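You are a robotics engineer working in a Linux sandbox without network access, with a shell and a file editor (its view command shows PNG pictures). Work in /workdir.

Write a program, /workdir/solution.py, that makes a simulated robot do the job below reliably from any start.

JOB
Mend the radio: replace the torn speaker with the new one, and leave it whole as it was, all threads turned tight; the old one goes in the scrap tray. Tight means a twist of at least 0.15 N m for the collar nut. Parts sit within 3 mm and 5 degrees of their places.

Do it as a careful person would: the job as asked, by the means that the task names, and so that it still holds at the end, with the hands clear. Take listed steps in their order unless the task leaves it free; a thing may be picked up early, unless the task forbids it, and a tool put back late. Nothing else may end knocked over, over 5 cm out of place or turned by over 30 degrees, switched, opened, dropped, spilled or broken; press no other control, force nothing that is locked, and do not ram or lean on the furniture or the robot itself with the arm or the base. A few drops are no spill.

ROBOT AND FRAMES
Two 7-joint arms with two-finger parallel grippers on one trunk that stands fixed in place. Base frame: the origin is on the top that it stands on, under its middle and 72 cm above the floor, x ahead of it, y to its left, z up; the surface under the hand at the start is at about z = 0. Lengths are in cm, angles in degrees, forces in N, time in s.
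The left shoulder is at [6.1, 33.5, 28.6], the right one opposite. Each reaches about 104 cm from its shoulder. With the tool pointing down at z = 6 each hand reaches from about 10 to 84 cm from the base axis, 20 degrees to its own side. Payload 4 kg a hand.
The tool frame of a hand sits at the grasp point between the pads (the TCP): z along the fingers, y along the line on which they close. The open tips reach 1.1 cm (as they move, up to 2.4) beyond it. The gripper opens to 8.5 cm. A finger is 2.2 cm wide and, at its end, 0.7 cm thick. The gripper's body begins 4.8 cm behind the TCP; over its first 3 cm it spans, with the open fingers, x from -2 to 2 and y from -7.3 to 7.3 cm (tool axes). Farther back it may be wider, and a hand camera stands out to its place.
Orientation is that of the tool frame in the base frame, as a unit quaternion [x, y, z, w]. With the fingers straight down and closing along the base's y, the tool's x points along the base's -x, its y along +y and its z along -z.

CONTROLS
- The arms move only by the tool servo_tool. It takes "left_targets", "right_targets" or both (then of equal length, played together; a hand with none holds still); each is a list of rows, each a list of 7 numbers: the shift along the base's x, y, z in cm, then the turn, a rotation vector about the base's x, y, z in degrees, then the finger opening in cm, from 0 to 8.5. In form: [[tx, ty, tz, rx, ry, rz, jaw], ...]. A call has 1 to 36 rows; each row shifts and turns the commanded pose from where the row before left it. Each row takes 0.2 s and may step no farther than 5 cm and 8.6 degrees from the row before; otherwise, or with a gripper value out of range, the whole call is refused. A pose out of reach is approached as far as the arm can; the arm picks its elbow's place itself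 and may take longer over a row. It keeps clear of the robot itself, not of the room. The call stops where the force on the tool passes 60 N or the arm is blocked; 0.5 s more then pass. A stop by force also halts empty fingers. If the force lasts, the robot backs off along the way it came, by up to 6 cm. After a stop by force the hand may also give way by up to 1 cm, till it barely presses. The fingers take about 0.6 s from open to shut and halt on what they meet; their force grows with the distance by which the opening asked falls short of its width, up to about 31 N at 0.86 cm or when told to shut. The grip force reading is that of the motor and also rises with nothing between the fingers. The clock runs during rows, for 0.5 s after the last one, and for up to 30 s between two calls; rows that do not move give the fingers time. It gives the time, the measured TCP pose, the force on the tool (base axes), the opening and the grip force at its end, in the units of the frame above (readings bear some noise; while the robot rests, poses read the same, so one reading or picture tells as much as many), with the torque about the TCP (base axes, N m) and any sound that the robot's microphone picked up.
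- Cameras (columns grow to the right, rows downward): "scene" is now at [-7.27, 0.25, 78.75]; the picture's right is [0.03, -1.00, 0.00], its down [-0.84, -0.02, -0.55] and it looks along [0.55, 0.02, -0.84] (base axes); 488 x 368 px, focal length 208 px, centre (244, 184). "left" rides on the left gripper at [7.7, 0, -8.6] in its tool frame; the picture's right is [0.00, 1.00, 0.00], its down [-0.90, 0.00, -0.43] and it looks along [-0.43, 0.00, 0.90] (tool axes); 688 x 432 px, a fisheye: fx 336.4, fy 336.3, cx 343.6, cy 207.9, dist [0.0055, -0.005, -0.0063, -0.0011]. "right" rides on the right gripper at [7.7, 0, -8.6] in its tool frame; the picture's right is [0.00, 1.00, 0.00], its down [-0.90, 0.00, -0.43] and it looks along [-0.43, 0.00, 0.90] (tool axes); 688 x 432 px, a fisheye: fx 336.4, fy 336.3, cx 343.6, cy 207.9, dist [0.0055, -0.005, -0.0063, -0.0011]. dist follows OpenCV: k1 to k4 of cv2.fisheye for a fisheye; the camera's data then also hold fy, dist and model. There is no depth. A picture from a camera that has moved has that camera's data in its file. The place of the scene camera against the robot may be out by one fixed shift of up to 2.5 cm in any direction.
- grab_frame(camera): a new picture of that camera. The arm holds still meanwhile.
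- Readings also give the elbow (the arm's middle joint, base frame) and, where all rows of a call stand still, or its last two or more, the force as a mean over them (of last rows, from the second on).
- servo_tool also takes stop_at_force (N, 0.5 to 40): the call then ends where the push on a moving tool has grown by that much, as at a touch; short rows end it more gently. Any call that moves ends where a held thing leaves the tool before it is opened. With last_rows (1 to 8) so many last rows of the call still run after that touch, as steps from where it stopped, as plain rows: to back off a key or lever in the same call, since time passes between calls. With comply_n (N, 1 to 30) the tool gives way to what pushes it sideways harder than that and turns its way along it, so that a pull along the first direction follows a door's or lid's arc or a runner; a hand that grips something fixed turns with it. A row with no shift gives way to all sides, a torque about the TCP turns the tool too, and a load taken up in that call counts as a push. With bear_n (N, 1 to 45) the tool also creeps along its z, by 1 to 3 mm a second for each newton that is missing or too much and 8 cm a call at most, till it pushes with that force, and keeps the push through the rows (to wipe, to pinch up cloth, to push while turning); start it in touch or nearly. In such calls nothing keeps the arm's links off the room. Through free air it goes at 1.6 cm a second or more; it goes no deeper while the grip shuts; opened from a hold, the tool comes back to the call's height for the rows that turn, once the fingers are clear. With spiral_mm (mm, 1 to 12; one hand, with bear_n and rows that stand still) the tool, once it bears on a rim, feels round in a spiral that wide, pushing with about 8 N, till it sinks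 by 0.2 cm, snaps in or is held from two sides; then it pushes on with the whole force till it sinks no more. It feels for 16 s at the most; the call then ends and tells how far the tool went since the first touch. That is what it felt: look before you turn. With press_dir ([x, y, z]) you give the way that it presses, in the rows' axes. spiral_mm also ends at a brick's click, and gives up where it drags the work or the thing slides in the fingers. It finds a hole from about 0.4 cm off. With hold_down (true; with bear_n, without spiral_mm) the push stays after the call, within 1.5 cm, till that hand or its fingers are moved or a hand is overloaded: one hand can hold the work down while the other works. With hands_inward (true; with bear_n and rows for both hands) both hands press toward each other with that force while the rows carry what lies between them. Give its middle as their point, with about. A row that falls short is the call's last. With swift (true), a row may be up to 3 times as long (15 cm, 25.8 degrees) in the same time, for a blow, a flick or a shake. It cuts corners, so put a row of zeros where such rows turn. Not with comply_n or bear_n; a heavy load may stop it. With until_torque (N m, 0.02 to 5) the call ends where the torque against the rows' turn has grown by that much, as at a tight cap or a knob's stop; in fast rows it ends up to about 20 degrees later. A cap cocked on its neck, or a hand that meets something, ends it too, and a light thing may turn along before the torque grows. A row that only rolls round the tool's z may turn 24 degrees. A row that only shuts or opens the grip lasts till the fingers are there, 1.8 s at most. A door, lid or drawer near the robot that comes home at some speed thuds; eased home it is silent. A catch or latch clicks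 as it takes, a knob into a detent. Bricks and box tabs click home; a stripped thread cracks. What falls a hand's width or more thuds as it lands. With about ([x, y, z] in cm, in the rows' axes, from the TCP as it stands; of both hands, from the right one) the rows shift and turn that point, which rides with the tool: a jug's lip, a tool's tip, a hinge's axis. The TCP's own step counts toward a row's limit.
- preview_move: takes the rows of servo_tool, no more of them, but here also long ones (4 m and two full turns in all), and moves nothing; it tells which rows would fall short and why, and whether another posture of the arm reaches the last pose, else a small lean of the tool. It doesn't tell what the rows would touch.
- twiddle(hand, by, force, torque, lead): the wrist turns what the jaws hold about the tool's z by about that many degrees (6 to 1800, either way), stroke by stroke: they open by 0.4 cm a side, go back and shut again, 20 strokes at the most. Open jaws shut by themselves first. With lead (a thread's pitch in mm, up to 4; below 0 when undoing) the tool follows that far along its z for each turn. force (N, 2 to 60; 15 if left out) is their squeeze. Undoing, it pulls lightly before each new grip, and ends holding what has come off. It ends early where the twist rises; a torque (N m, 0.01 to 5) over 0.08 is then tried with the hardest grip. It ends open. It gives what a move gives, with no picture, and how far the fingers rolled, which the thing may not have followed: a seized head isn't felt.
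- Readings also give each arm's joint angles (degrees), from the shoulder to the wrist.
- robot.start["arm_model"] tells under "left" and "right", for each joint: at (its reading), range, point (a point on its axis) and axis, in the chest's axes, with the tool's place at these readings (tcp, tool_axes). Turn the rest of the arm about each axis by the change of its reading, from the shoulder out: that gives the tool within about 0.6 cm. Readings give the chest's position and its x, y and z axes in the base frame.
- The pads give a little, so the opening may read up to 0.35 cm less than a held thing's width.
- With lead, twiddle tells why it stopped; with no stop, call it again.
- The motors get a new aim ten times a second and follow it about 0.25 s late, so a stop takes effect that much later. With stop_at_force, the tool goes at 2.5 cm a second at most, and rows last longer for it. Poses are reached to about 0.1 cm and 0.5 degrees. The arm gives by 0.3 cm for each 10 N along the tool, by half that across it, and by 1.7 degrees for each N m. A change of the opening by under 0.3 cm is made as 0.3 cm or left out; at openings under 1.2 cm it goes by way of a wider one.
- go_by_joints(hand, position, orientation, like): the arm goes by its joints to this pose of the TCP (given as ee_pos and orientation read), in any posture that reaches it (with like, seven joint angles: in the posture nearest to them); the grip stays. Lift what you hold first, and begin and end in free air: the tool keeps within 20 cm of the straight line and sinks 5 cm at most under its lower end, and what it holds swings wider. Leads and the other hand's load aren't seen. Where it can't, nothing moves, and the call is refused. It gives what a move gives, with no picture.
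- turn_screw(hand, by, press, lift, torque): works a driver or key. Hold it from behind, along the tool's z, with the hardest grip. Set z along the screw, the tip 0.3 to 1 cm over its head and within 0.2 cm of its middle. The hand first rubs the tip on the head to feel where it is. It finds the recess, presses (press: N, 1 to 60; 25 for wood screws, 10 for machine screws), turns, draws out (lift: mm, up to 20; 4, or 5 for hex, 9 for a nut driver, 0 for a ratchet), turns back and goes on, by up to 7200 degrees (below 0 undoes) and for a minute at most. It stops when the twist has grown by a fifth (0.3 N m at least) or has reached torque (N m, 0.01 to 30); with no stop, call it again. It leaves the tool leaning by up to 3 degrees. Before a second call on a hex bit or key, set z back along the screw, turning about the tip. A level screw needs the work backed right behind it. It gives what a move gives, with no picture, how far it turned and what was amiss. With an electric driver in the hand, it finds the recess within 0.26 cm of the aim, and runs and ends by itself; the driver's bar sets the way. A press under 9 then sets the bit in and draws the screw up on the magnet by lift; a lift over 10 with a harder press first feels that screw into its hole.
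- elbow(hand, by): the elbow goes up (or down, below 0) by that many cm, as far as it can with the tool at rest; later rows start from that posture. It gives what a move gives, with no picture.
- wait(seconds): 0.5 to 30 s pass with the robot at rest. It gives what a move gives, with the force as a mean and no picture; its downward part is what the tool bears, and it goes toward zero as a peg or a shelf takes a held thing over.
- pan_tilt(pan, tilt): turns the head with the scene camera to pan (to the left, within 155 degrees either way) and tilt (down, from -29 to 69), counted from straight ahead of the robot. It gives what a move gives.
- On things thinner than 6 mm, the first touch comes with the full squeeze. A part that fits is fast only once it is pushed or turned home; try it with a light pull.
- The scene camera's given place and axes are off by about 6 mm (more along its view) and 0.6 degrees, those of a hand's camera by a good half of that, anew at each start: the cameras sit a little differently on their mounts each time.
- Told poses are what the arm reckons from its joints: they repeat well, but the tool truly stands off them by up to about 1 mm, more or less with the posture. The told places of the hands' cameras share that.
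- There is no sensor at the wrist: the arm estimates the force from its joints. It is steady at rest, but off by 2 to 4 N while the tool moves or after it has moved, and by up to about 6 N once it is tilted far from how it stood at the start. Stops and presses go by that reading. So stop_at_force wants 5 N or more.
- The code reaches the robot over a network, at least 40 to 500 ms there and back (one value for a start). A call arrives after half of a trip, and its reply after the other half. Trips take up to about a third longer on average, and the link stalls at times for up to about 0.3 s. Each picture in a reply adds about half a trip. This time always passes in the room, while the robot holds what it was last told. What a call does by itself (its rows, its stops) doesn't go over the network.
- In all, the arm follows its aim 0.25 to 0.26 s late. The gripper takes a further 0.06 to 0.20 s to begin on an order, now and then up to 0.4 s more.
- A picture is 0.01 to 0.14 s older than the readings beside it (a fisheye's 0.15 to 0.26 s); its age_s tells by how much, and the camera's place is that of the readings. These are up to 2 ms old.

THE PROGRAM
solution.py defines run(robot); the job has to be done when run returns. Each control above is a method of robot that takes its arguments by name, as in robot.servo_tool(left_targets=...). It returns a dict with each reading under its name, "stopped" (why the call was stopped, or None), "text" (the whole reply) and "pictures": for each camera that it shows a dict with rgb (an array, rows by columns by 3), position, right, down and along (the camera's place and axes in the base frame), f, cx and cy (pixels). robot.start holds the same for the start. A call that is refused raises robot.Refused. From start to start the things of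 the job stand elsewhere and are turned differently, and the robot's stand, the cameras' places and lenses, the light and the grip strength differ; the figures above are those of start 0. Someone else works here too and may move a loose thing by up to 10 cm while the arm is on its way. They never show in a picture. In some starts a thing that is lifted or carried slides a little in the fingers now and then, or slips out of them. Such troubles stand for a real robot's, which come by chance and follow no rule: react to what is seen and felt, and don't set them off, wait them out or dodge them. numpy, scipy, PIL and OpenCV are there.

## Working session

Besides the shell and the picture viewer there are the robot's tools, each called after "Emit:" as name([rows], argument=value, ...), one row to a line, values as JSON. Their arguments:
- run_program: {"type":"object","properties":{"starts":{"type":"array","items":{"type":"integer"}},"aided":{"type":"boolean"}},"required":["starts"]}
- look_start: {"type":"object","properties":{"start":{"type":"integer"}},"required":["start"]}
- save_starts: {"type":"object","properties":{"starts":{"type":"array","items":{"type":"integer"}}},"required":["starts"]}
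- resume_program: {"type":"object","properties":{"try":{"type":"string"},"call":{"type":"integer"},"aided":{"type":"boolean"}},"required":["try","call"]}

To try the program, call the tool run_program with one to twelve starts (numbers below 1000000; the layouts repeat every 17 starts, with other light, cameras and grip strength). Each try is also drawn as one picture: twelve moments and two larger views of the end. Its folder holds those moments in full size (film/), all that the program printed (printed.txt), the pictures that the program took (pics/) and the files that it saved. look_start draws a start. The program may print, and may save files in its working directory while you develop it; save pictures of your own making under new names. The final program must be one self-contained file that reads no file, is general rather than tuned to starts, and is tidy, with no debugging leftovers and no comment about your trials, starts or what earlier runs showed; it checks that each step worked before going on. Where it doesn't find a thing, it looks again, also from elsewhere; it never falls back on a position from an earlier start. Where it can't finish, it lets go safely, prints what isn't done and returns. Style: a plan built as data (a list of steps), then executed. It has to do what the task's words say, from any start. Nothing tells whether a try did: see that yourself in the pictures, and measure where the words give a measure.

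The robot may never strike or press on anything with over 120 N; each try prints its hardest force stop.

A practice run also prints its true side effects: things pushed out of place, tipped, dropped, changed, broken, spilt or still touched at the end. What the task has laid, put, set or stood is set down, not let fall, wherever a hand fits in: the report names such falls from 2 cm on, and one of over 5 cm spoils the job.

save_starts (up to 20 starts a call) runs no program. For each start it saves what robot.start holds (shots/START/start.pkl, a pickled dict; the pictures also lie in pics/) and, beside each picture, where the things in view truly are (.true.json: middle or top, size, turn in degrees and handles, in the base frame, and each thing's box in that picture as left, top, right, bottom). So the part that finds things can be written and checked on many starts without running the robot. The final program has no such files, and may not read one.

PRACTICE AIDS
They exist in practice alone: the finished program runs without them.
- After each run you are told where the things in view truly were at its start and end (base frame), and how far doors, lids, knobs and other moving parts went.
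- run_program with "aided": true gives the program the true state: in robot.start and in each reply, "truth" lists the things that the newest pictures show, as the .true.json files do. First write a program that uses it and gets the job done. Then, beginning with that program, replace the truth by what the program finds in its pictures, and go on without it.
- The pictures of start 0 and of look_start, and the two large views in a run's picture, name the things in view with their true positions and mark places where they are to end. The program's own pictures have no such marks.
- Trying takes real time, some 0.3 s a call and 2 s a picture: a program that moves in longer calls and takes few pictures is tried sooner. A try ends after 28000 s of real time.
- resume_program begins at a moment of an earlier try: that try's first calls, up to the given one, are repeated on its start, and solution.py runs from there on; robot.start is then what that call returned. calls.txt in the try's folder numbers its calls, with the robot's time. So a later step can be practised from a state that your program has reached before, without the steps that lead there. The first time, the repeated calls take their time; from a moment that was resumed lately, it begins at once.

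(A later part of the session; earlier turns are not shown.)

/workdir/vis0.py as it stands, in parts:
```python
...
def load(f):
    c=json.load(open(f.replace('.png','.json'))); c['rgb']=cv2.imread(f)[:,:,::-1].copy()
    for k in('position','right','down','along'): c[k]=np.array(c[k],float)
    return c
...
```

View /workdir/m1.png

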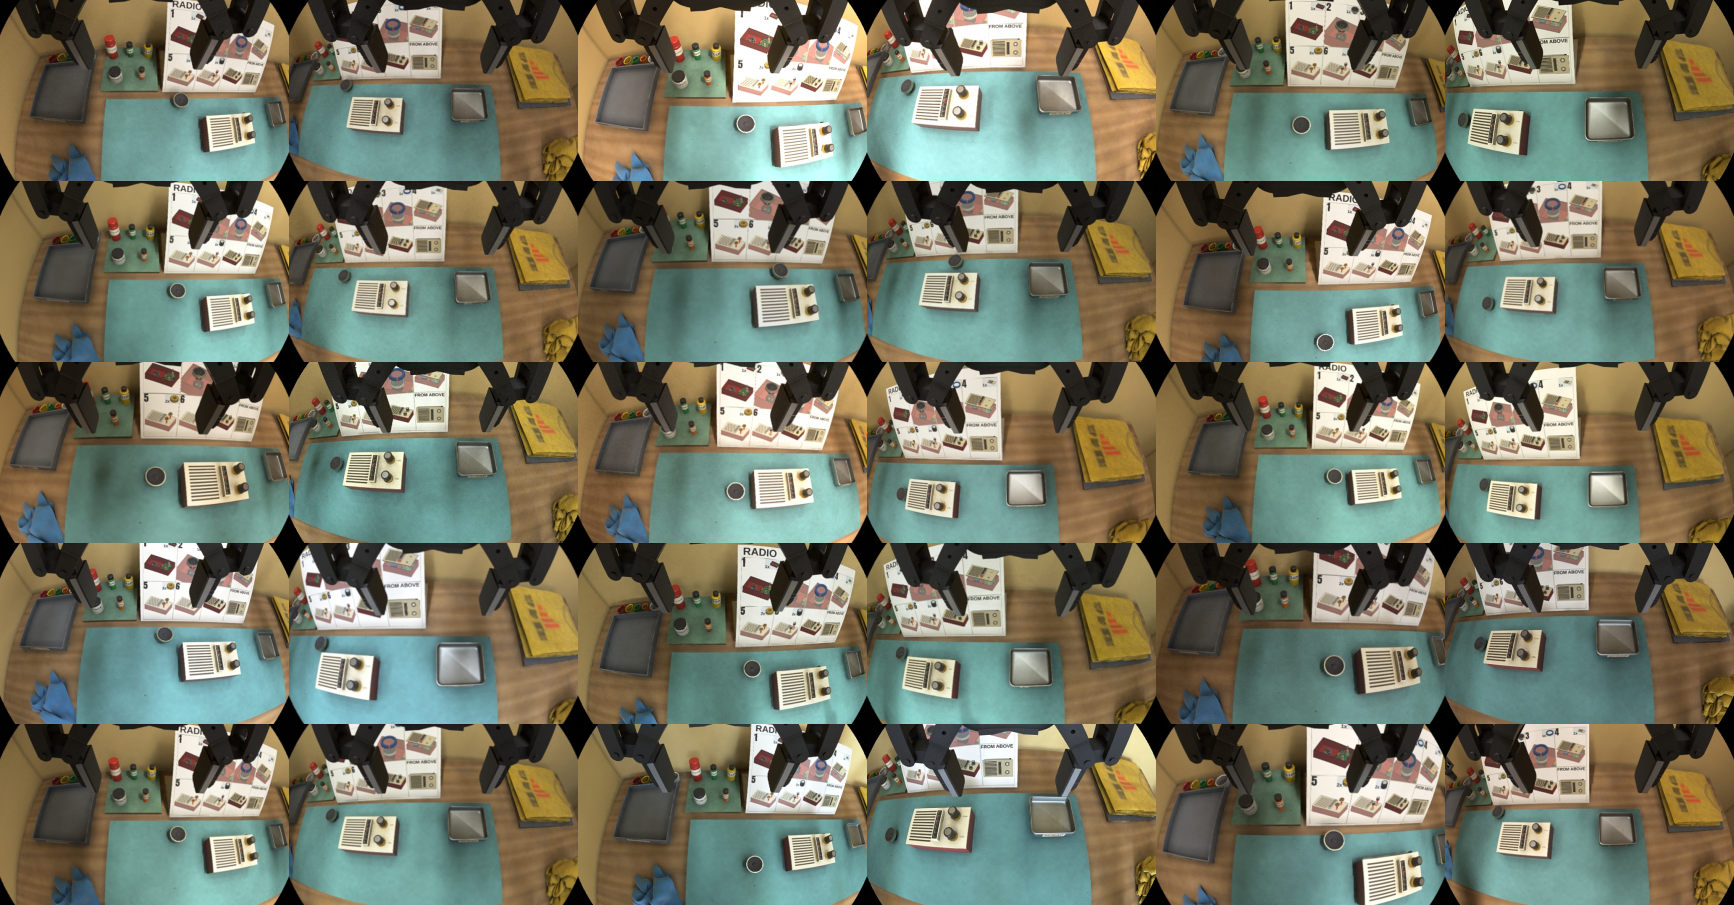

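```bash
cd /workdir && ls && ls runs && cat lib0.py && cat vis0.py && cat mont.py
```

```text
dump.py
e1.py
e10.py
e11.py
e12.py
e2.py
e3.py
e4.py
e5.py
e6.py
e7.py
e8.py
e9.py
lib0.py
m1.png
m2.png
mont.py
pics
pre.py
runs
shots
solution.py
start0
vis0.py
002_start0
003_start0
004_start0
005_start0
006_start0
007_start0
008_start0
009_start0
010_start0
011_start0
012_start0
013_start0
014_start0
015_start0
import numpy as np, cv2
from scipy.spatial.transform import Rotation as Rot
DOWN=Rot.from_quat([0,1,0,0])
def ori(yaw=0,pitch=0,roll=0):
    return Rot.from_euler('z',yaw,degrees=True)*Rot.from_euler('y',-pitch,degrees=True)*Rot.from_euler('x',roll,degrees=True)*DOWN
STD={'stopped','text','t','truth','pictures','chest position','chest axes','head pan, tilt','arm_model'}|{h+k for h in('left','right') for k in('_ee_pos','_orientation','_ft_force','_ft_torque','_finger_gap','_gripper_force','_joint angles','_elbow','_mean force'," joints allow a turn about the tool's z of")}
class B:
    def __init__(s,robot):
        s.r=robot; s.st=robot.start; s.jaw={h:min(8.5,s.st[h+'_finger_gap']) for h in('left','right')}
    def pos(s,h): return np.array(s.st[h+'_ee_pos'],float)
    def rot(s,h): return Rot.from_quat(s.st[h+'_orientation'])
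    def call(s,name,**k):
        r=getattr(s.r,name)(**k)
        if 'left_ee_pos' in r: s.st=r
        return r
    def show(s,h,tag=''):
        r=s.st
        print(tag,'t',r['t'],h,r[h+'_ee_pos'],'rv',np.round((s.rot(h)*DOWN.inv()).as_rotvec(degrees=True),1),'F',r[h+'_ft_force'],'T',r[h+'_ft_torque'],'gap',r[h+'_finger_gap'],r[h+'_gripper_force'],'J7',r[h+'_joint angles'][6],'stop',(r['stopped'] or '')[:60], {k:r[k] for k in r if k not in STD and not k.startswith('stopped') and 'still press' not in k} or '')
    def move(s,h,p=None,R=None,jaw=None,step=4,astep=8,hold=0,**k):
        p=s.pos(h) if p is None else np.array(p,float)
        d=p-s.pos(h)
        rv=np.zeros(3) if R is None else (R*s.rot(h).inv()).as_rotvec(degrees=True)
        if jaw is not None: s.jaw[h]=jaw
        n=max(1,int(np.ceil(max(np.linalg.norm(d)/step,np.linalg.norm(rv)/astep))))
        rows=[[*map(float,d/n),*map(float,rv/n),float(s.jaw[h])]]*n+[[0,0,0,0,0,0,float(s.jaw[h])]]*hold
        while rows:
            r=s.call('servo_tool',**{h+'_targets':rows[:36]},**k); rows=rows[36:]
            if r['stopped']: break
        return r
    def grip(s,h,jaw):
        s.jaw[h]=jaw
        return s.call('servo_tool',**{h+'_targets':[[0,0,0,0,0,0,jaw]]})
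    def pic(s,c): return s.r.grab_frame(camera=c)
    def truth(s,names=('knob','nut','front','case','speaker','ring','gasket')):
        r=s.r.grab_frame(camera='scene') if False else s.last
        for t in r['truth']:
            if any(n in t['name'] for n in names) and not ('nut' in t['name'] and t['centre'][1]<3): print('     ',t['name'],t.get('centre'),t.get('size'),'yaw',t.get('yaw'),'tilt',t.get('tilt'),t.get('foot_top_z'),{k:v for k,v in t.items() if k not in('box','name','centre','size','yaw','tilt','foot_top_z')} or '')
    def look(s,c,names=('knob','nut','front','case','speaker','ring','gasket')):
        s.last=s.pic(c); s.truth(names); return s.last
import json,cv2,numpy as np
def load(f):
    c=json.load(open(f.replace('.png','.json'))); c['rgb']=cv2.imread(f)[:,:,::-1].copy()
    for k in('position','right','down','along'): c[k]=np.array(c[k],float)
    return c
def proj(c,P):
    d=np.asarray(P,float)-c['position']
    x,y,z=d@c['right'],d@c['down'],d@c['along']
    if c.get('model')=='fisheye':
        r=np.hypot(x,y)+1e-12; th=np.arctan2(r,z); k=c['dist']; t2=th*th
        s=th*(1+t2*(k[0]+t2*(k[1]+t2*(k[2]+t2*k[3]))))/r
        return np.stack([c['cx']+c['f']*x*s,c['cy']+c['fy']*y*s],-1)
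    return np.stack([c['cx']+c['f']*x/z,c['cy']+c['f']*y/z],-1)
def top(c,x0,x1,y0,y1,z,ppc=40,grid=True):
    xs=x1-(np.arange(int((x1-x0)*ppc))+0.0)/ppc; ys=y1-(np.arange(int((y1-y0)*ppc))+0.0)/ppc
    X,Y=np.meshgrid(xs,ys,indexing='ij'); uv=proj(c,np.stack([X,Y,np.full_like(X,z)],-1)).astype(np.float32)
    im=cv2.remap(c['rgb'],uv[...,0],uv[...,1],cv2.INTER_CUBIC)[:,:,::-1].copy()
    if grid:
        for x in range(int(np.ceil(x0)),int(x1)+1):
            r=int(round((x1-x)*ppc)); cv2.line(im,(0,r),(8,r),(0,255,0),1); cv2.putText(im,str(x),(10,r+4),0,0.35,(0,255,0),1)
            for y in range(int(np.ceil(y0)),int(y1)+1): cv2.circle(im,(int(round((y1-y)*ppc)),r),1,(0,255,0),-1)
        for y in range(int(np.ceil(y0)),int(y1)+1):
            q=int(round((y1-y)*ppc)); cv2.putText(im,str(y),(q-6,12),0,0.35,(0,255,0),1)
    return im
import sys,cv2,numpy as np
# mont.py out cols scale rot files...
out,cols,sc,rot=sys.argv[1],int(sys.argv[2]),float(sys.argv[3]),int(sys.argv[4])
ims=[]
for f in sys.argv[5:]:
    im=cv2.imread(f)
    if rot: im=im[::-1,::-1].copy()
    im=cv2.resize(im,(int(688*sc),int(432*sc)),interpolation=cv2.INTER_CUBIC if sc>1 else cv2.INTER_AREA)
    cv2.putText(im,f.split('/')[-1],(3,14),0,0.5,(0,255,0),1)
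    ims.append(im)
while len(ims)%cols: ims.append(np.zeros_like(ims[0]))
cv2.imwrite(out,np.vstack([np.hstack(ims[i:i+cols]) for i in range(0,len(ims),cols)]))
```

View /workdir/start0/pics/000_scene.png

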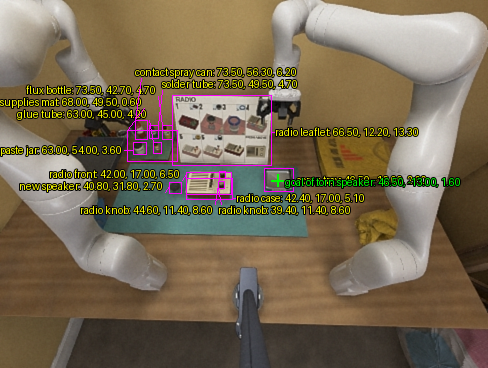

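```bash
cd /workdir && for d in runs/*; do echo $d $(ls $d/pics | grep png | tr '\n' ' '); done; cat e12.py | head -80
```

```text
runs/002_start0 000_left.png 000_right.png 000_scene.png 003_left.png 006_left.png 008_left.png 010_left.png 012_left.png 015_left.png 017_left.png 019_left.png 021_left.png 024_left.png
runs/003_start0 000_left.png 000_right.png 000_scene.png 025_left.png 028_left.png 030_left.png 033_left.png 037_left.png 040_left.png 044_left.png 047_left.png
runs/004_start0 000_left.png 000_right.png 000_scene.png 005_left.png 010_right.png 014_right.png 019_right.png 024_right.png 026_left.png 028_right.png 036_right.png 051_right.png 052_left.png
runs/005_start0 053_left.png 057_right.png 060_right.png 063_right.png 066_right.png 069_right.png 072_right.png 075_right.png 078_right.png 081_right.png 083_right.png
runs/006_start0 082_right.png 086_right.png 088_right.png
runs/007_start0 083_right.png 107_right.png 109_right.png
runs/008_start0 110_right.png 118_right.png 129_right.png 158_right.png 167_right.png 171_right.png
runs/009_start0 172_right.png 176_right.png 179_right.png 182_right.png 188_right.png 190_right.png 192_right.png 194_right.png 196_right.png
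runs/010_start0 198_right.png 200_right.png 203_right.png 206_right.png 208_right.png 215_right.png 217_right.png 221_right.png 224_right.png 226_right.png 232_right.png 234_left.png 238_left.png 240_left.png 244_left.png 249_left.png 253_left.png
runs/011_start0 255_left.png 259_right.png 265_left.png 268_left.png 276_right.png 279_right.png 283_right.png 287_right.png 290_right.png 296_right.png 300_right.png 304_right.png 308_right.png 312_right.png 315_right.png
runs/012_start0 317_right.png 324_right.png 328_right.png 332_right.png 337_right.png 341_right.png 344_right.png 346_right.png 352_right.png
runs/013_start0 318_right.png 325_right.png 329_right.png 333_right.png 337_right.png 339_right.png 342_right.png 367_right.png 372_right.png
runs/014_start0 373_right.png 375_right.png 377_right.png 379_right.png 381_right.png 383_right.png 385_right.png 387_right.png 389_right.png 391_right.png 393_right.png 395_right.png 397_right.png 404_right.png 407_right.png 411_right.png 416_right.png 420_right.png 423_right.png 425_right.png 427_right.png
runs/015_start0 399_right.png 403_right.png 405_right.png 407_right.png 409_right.png 411_right.png 413_right.png 415_right.png 417_right.png 419_right.png 421_right.png 423_right.png 426_right.png 428_right.png 438_right.png
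def run(robot):
    b=B(robot); b.jaw['left']=0; b.jaw['right']=3.8
    L,R='left','right'; h=R
    b.call('servo_tool',right_targets=[[0,0,0,0,0,20,3.6]]*10); b.grip(h,0)
    for i in range(12):
        b.call('servo_tool',right_targets=[[0,0,0,0,0,-18,0]]+[[0]*7]*2); b.show(h,'step'); b.look(h,('nut',))
    r=b.call('twiddle',hand=h,by=60,lead=1,torque=0.25); b.show(h,'tw'); b.look(h,('nut',))
    b.move(h,[39.5,11.4,14],jaw=3.8); b.move(h,R=ori(-60)); b.move(h,[30,0,14],ori(0)); b.move(h,[30,0,4.1]); b.grip(h,0); b.show(h,'knob'); b.move(h,[30,0,14]); 
    if b.st['right_finger_gap']<2: return
    c=np.array([39.55,11.4,0])
    b.move(h,c+[0,0,14]); b.move(h,c+[0.1,0.1,12.1]); 
    r=b.call('servo_tool',right_targets=[[0]*7]*2,bear_n=18,spiral_mm=3); b.show(h,f'spiral'); b.look(h,('knob',))
```

```bash
cd /workdir && cat shots/3/pics/000_scene.true.json | head -c 3000; echo; cat shots/3/pics/000_left.json; python3 - <<'E'
import json
for s in range(17):
    t=json.load(open(f'shots/{s}/pics/000_scene.true.json'))
    t=t if isinstance(t,list) else t.get('things',t)
    print(s,[(x['name'],x.get('centre') or x.get('middle'),x.get('yaw')) for x in t if x['name'] in('new speaker','radio front','scrap tray','radio leaflet')])
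E
```

```text
{"time_s": 0.0, "things": [{"name": "new speaker", "centre": [43.8, 33.5, 2.7], "size": [5.0, 5.0, 2.9], "yaw": 16.0, "tilt": 0, "foot_top_z": [1.2, 4.1], "box": [156, 213, 169, 224]}, {"name": "radio front", "centre": [42.0, 17.0, 6.5], "size": [18.0, 10.6, 2.2], "yaw": -90.0, "tilt": 0, "foot_top_z": [5.4, 7.6], "box": [176, 206, 223, 230]}, {"name": "collar nut", "centre": [39.4, 11.4, 6.8], "size": [2.6, 2.6, 1.2], "yaw": -90.0, "tilt": 0, "foot_top_z": [6.2, 7.4]}, {"name": "radio knob", "centre": [39.4, 11.4, 8.6], "size": [2.3, 2.3, 1.9], "yaw": -90.0, "tilt": 0, "foot_top_z": [7.6, 9.5], "box": [210, 216, 216, 223]}, {"name": "collar nut", "centre": [44.6, 11.4, 6.8], "size": [2.6, 2.6, 1.2], "yaw": -90.0, "tilt": 0, "foot_top_z": [6.2, 7.4]}, {"name": "radio knob", "centre": [44.6, 11.4, 8.6], "size": [2.3, 2.3, 1.9], "yaw": -90.0, "tilt": 0, "foot_top_z": [7.6, 9.5], "box": [211, 205, 217, 212]}, {"name": "scrap tray", "top": [46.5, -13.0, 1.6], "size": [11.4, 10.4], "yaw": -90.0}, {"name": "scrap tray", "centre": [46.5, -13.0, 2.6], "size": [12.0, 11.0, 2.8], "yaw": -90.0, "tilt": 0, "foot_top_z": [1.2, 4.0], "box": [257, 199, 287, 223]}, {"name": "radio case", "centre": [42.4, 17.0, 5.1], "size": [18.0, 11.3, 7.8], "yaw": -90.0, "tilt": 0, "foot_top_z": [1.2, 9.0], "box": [176, 212, 224, 236]}, {"name": "teal work mat", "centre": [38.0, 17.0, 0.6], "size": [80.0, 34.0, 1.2], "yaw": -90.0, "tilt": 0, "foot_top_z": [0.0, 1.2], "box": [86, 197, 306, 279]}, {"name": "glue tube", "centre": [63.0, 45.0, 4.2], "size": [2.0, 2.0, 6.0], "yaw": -90.0, "tilt": 0, "foot_top_z": [1.2, 7.2], "box": [143, 179, 151, 190]}, {"name": "radio leaflet", "centre": [67.5, 17.0, 13.3], "size": [42.0, 19.3, 26.5], "yaw": -90.0, "tilt": 0, "foot_top_z": [0.0, 26.5], "box":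 [152, 131, 249, 198]}, {"name": "paste jar", "centre": [63.0, 54.0, 3.6], "size": [4.4, 4.4, 4.8], "yaw": -90.0, "tilt": 0, "foot_top_z": [1.2, 6.0], "box": [122, 180, 136, 193]}, {"name": "flux bottle", "centre": [73.5, 42.7, 4.7], "size": [3.2, 3.2, 7.0], "yaw": -90.0, "tilt": 0, "foot_top_z": [1.2, 8.2], "box": [153, 163, 158, 175]}, {"name": "supplies mat", "centre": [68.0, 49.5, 0.6], "size": [20.0, 20.0, 1.2], "yaw": -90.0, "tilt": 0, "foot_top_z": [0.0, 1.2], "box": [116, 168, 161, 199]}]}
{"position": [34.82, 33.92, 42.81], "right": [0.0008, 1.0, -0.0019], "down": [0.9022, 0.0001, 0.4314], "along": [0.4314, -0.0021, -0.9022], "f": 336.4, "cx": 343.6, "cy": 207.9, "fy": 336.3, "dist": [0.0055, -0.005, -0.0063, -0.0011], "model": "fisheye", "age_s": 0.168}0 [('new speaker', [40.8, 31.8, 2.7], -94.0), ('radio front', [42.0, 17.0, 6.5], -90.0), ('scrap tray', None, -90.0), ('scrap tray', [46.5, -13.0, 2.6], -90.0), ('radio leaflet', [66.5, 12.2, 13.3], -91.0)]
1 [('new speaker', [53.4, 32.6, 2.7], -7.0), ('radio front', [42.0, 17.0, 6.5], -90.0), ('scrap tray', None, -90.0), ('scrap tray', [46.5, -13.0, 2.6], -90.0)]
2 [('new speaker', [49.0, 34.2, 2.7], -61.0), ('radio front', [42.0, 17.0, 6.5], -90.0), ('scrap tray', None, -90.0), ('scrap tray', [46.5, -13.0, 2.6], -90.0), ('radio leaflet', [66.4, 16.6, 13.3], -89.0)]
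3 [('new speaker', [43.8, 33.5, 2.7], 16.0), ('radio front', [42.0, 17.0, 6.5], -90.0), ('scrap tray', None, -90.0), ('scrap tray', [46.5, -13.0, 2.6], -90.0), ('radio leaflet', [67.5, 17.0, 13.3], -90.0)]
4 [('new speaker', [50.1, 34.4, 2.7], -136.0), ('radio front', [42.0, 17.0, 6.5], -90.0), ('scrap tray', None, -90.0), ('scrap tray', [46.5, -13.0, 2.6], -90.0)]
5 [('new speaker', [53.0, 17.0, 2.7], -57.0), ('radio front', [42.0, 17.0, 6.5], -90.0), ('scrap tray', None, -90.0), ('scrap tray', [46.5, -13.0, 2.6], -90.0), ('radio leaflet', [67.5, 17.0, 13.3], -90.0)]
6 [('new speaker', [38.0, 34.1, 2.7], -23.0), ('radio front', [42.0, 17.0, 6.5], -90.0), ('scrap tray', None, -90.0), ('scrap tray', [46.5, -13.0, 2.6], -90.0)]
7 [('new speaker', [44.5, 32.8, 2.7], -162.0), ('radio front', [42.0, 17.0, 6.5], -90.0), ('scrap tray', None, -90.0), ('scrap tray', [46.5, -13.0, 2.6], -90.0), ('radio leaflet', [67.5, 15.8, 13.3], -90.0)]
8 [('new speaker', [41.8, 31.0, 2.7], -151.0), ('radio front', [42.0, 17.0, 6.5], -90.0), ('scrap tray', None, -90.0), ('scrap tray', [46.5, -13.0, 2.6], -90.0), ('radio leaflet', [66.9, 15.4, 13.3], -91.0)]
9 [('new speaker', [46.1, 31.1, 2.7], 157.0), ('radio front', [42.0, 17.0, 6.5], -90.0), ('scrap tray', None, -90.0), ('scrap tray', [46.5, -13.0, 2.6], -90.0), ('radio leaflet', [67.5, 16.8, 13.3], -90.0)]
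10 [('new speaker', [51.0, 30.5, 2.7], -165.0), ('radio front', [42.0, 17.0, 6.5], -90.0), ('scrap tray', None, -90.0), ('scrap tray', [46.5, -13.0, 2.6], -90.0), ('radio leaflet', [67.5, 17.0, 13.3], -90.0)]
11 [('new speaker', [48.9, 32.3, 2.7], -99.0), ('radio front', [42.0, 17.0, 6.5], -90.0), ('scrap tray', None, -90.0), ('scrap tray', [46.5, -13.0, 2.6], -90.0), ('radio leaflet', [66.9, 15.6, 13.3], -89.0)]
12 [('new speaker', [43.8, 32.3, 2.7], -100.0), ('radio front', [42.0, 17.0, 6.5], -90.0), ('scrap tray', None, -90.0), ('scrap tray', [46.5, -13.0, 2.6], -90.0), ('radio leaflet', [67.4, 16.2, 13.3], -90.0)]
13 [('new speaker', [49.3, 35.2, 2.7], -4.0), ('radio front', [42.0, 17.0, 6.5], -90.0), ('scrap tray', None, -90.0), ('scrap tray', [46.5, -13.0, 2.6], -90.0), ('radio leaflet', [66.5, 16.1, 13.3], -89.0)]
14 [('new speaker', [39.5, 36.7, 2.7], -78.0), ('radio front', [42.0, 17.0, 6.5], -90.0), ('scrap tray', None, -90.0), ('scrap tray', [46.5, -13.0, 2.6], -90.0), ('radio leaflet', [67.5, 17.0, 13.3], -90.0)]
15 [('new speaker', [52.7, 31.6, 2.7], 48.0), ('radio front', [42.0, 17.0, 6.5], -90.0), ('scrap tray', None, -90.0), ('radio leaflet', [67.5, 17.0, 13.3], -90.0)]
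16 [('new speaker', [52.3, 24.0, 2.7], -3.0), ('radio front', [42.0, 17.0, 6.5], -90.0), ('scrap tray', None, -90.0), ('scrap tray', [46.5, -13.0, 2.6], -90.0)]
```

```bash
cd /workdir && python3 mont.py m1.png 2 1 1 runs/002_start0/pics/019_left.png runs/002_start0/pics/021_left.png runs/002_start0/pics/024_left.png runs/004_start0/pics/024_right.png runs/004_start0/pics/036_right.png runs/004_start0/pics/051_right.png; python3 mont.py m2.png 2 1 1 runs/009_start0/pics/{172,176,182,188,190,194}_right.png
```

```text
(no output)
```

View /workdir/m1.png

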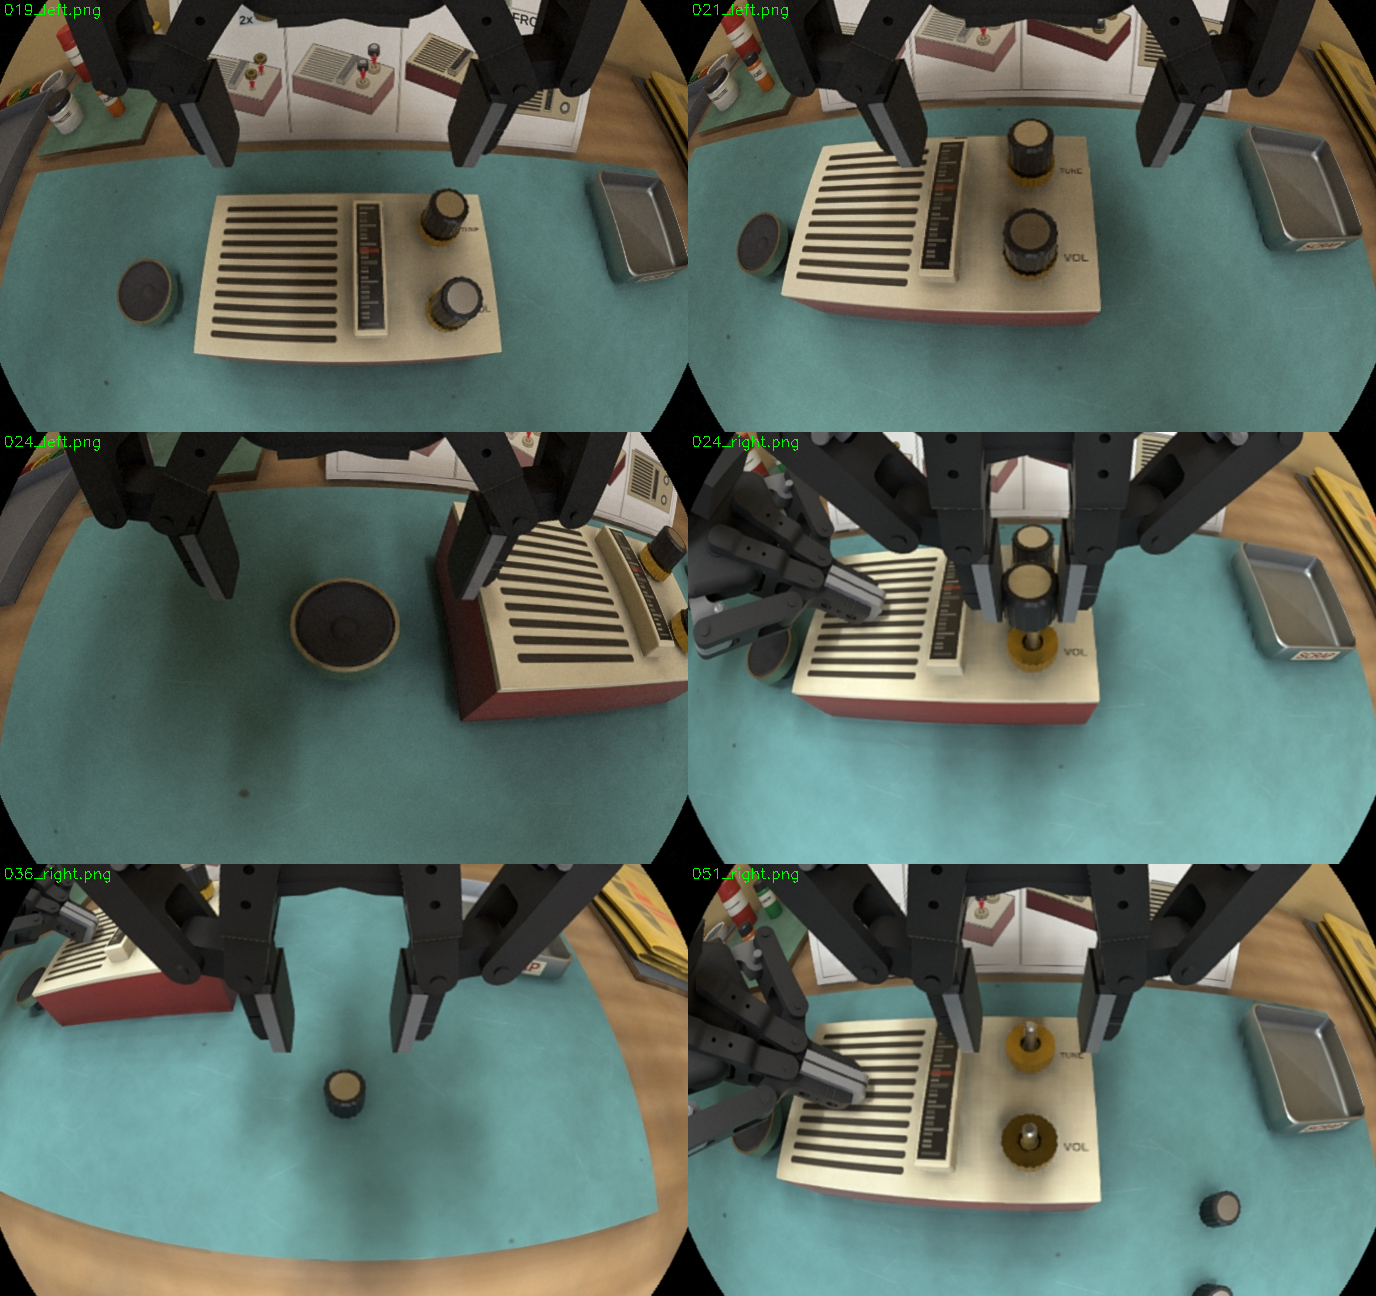

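View /workdir/m2.png

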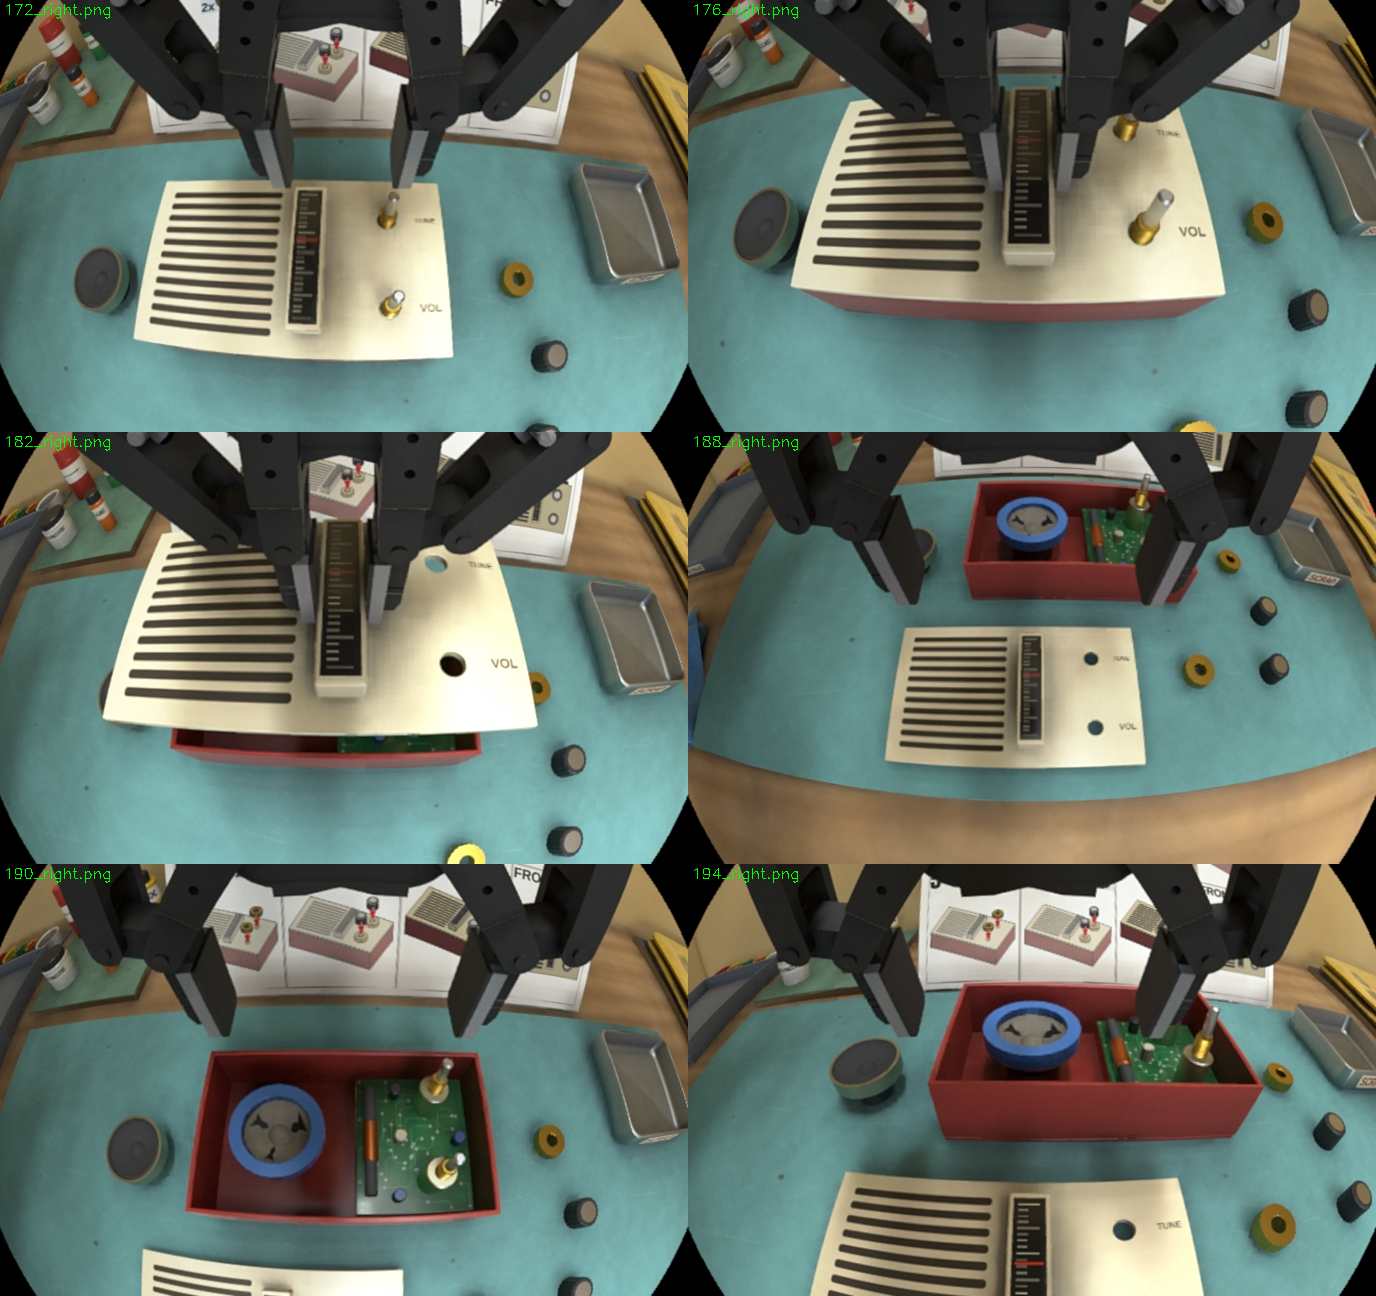

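```bash
cd /workdir && python3 mont.py m1.png 2 1 1 runs/010_start0/pics/{208_right,215_right,217_right,226_right,234_left,240_left,253_left,232_right}.png; python3 mont.py m2.png 2 1 1 runs/008_start0/pics/{110,118,129,158}_right.png runs/011_start0/pics/{276,279,283,287}_right.png
```

```text
(no output)
```

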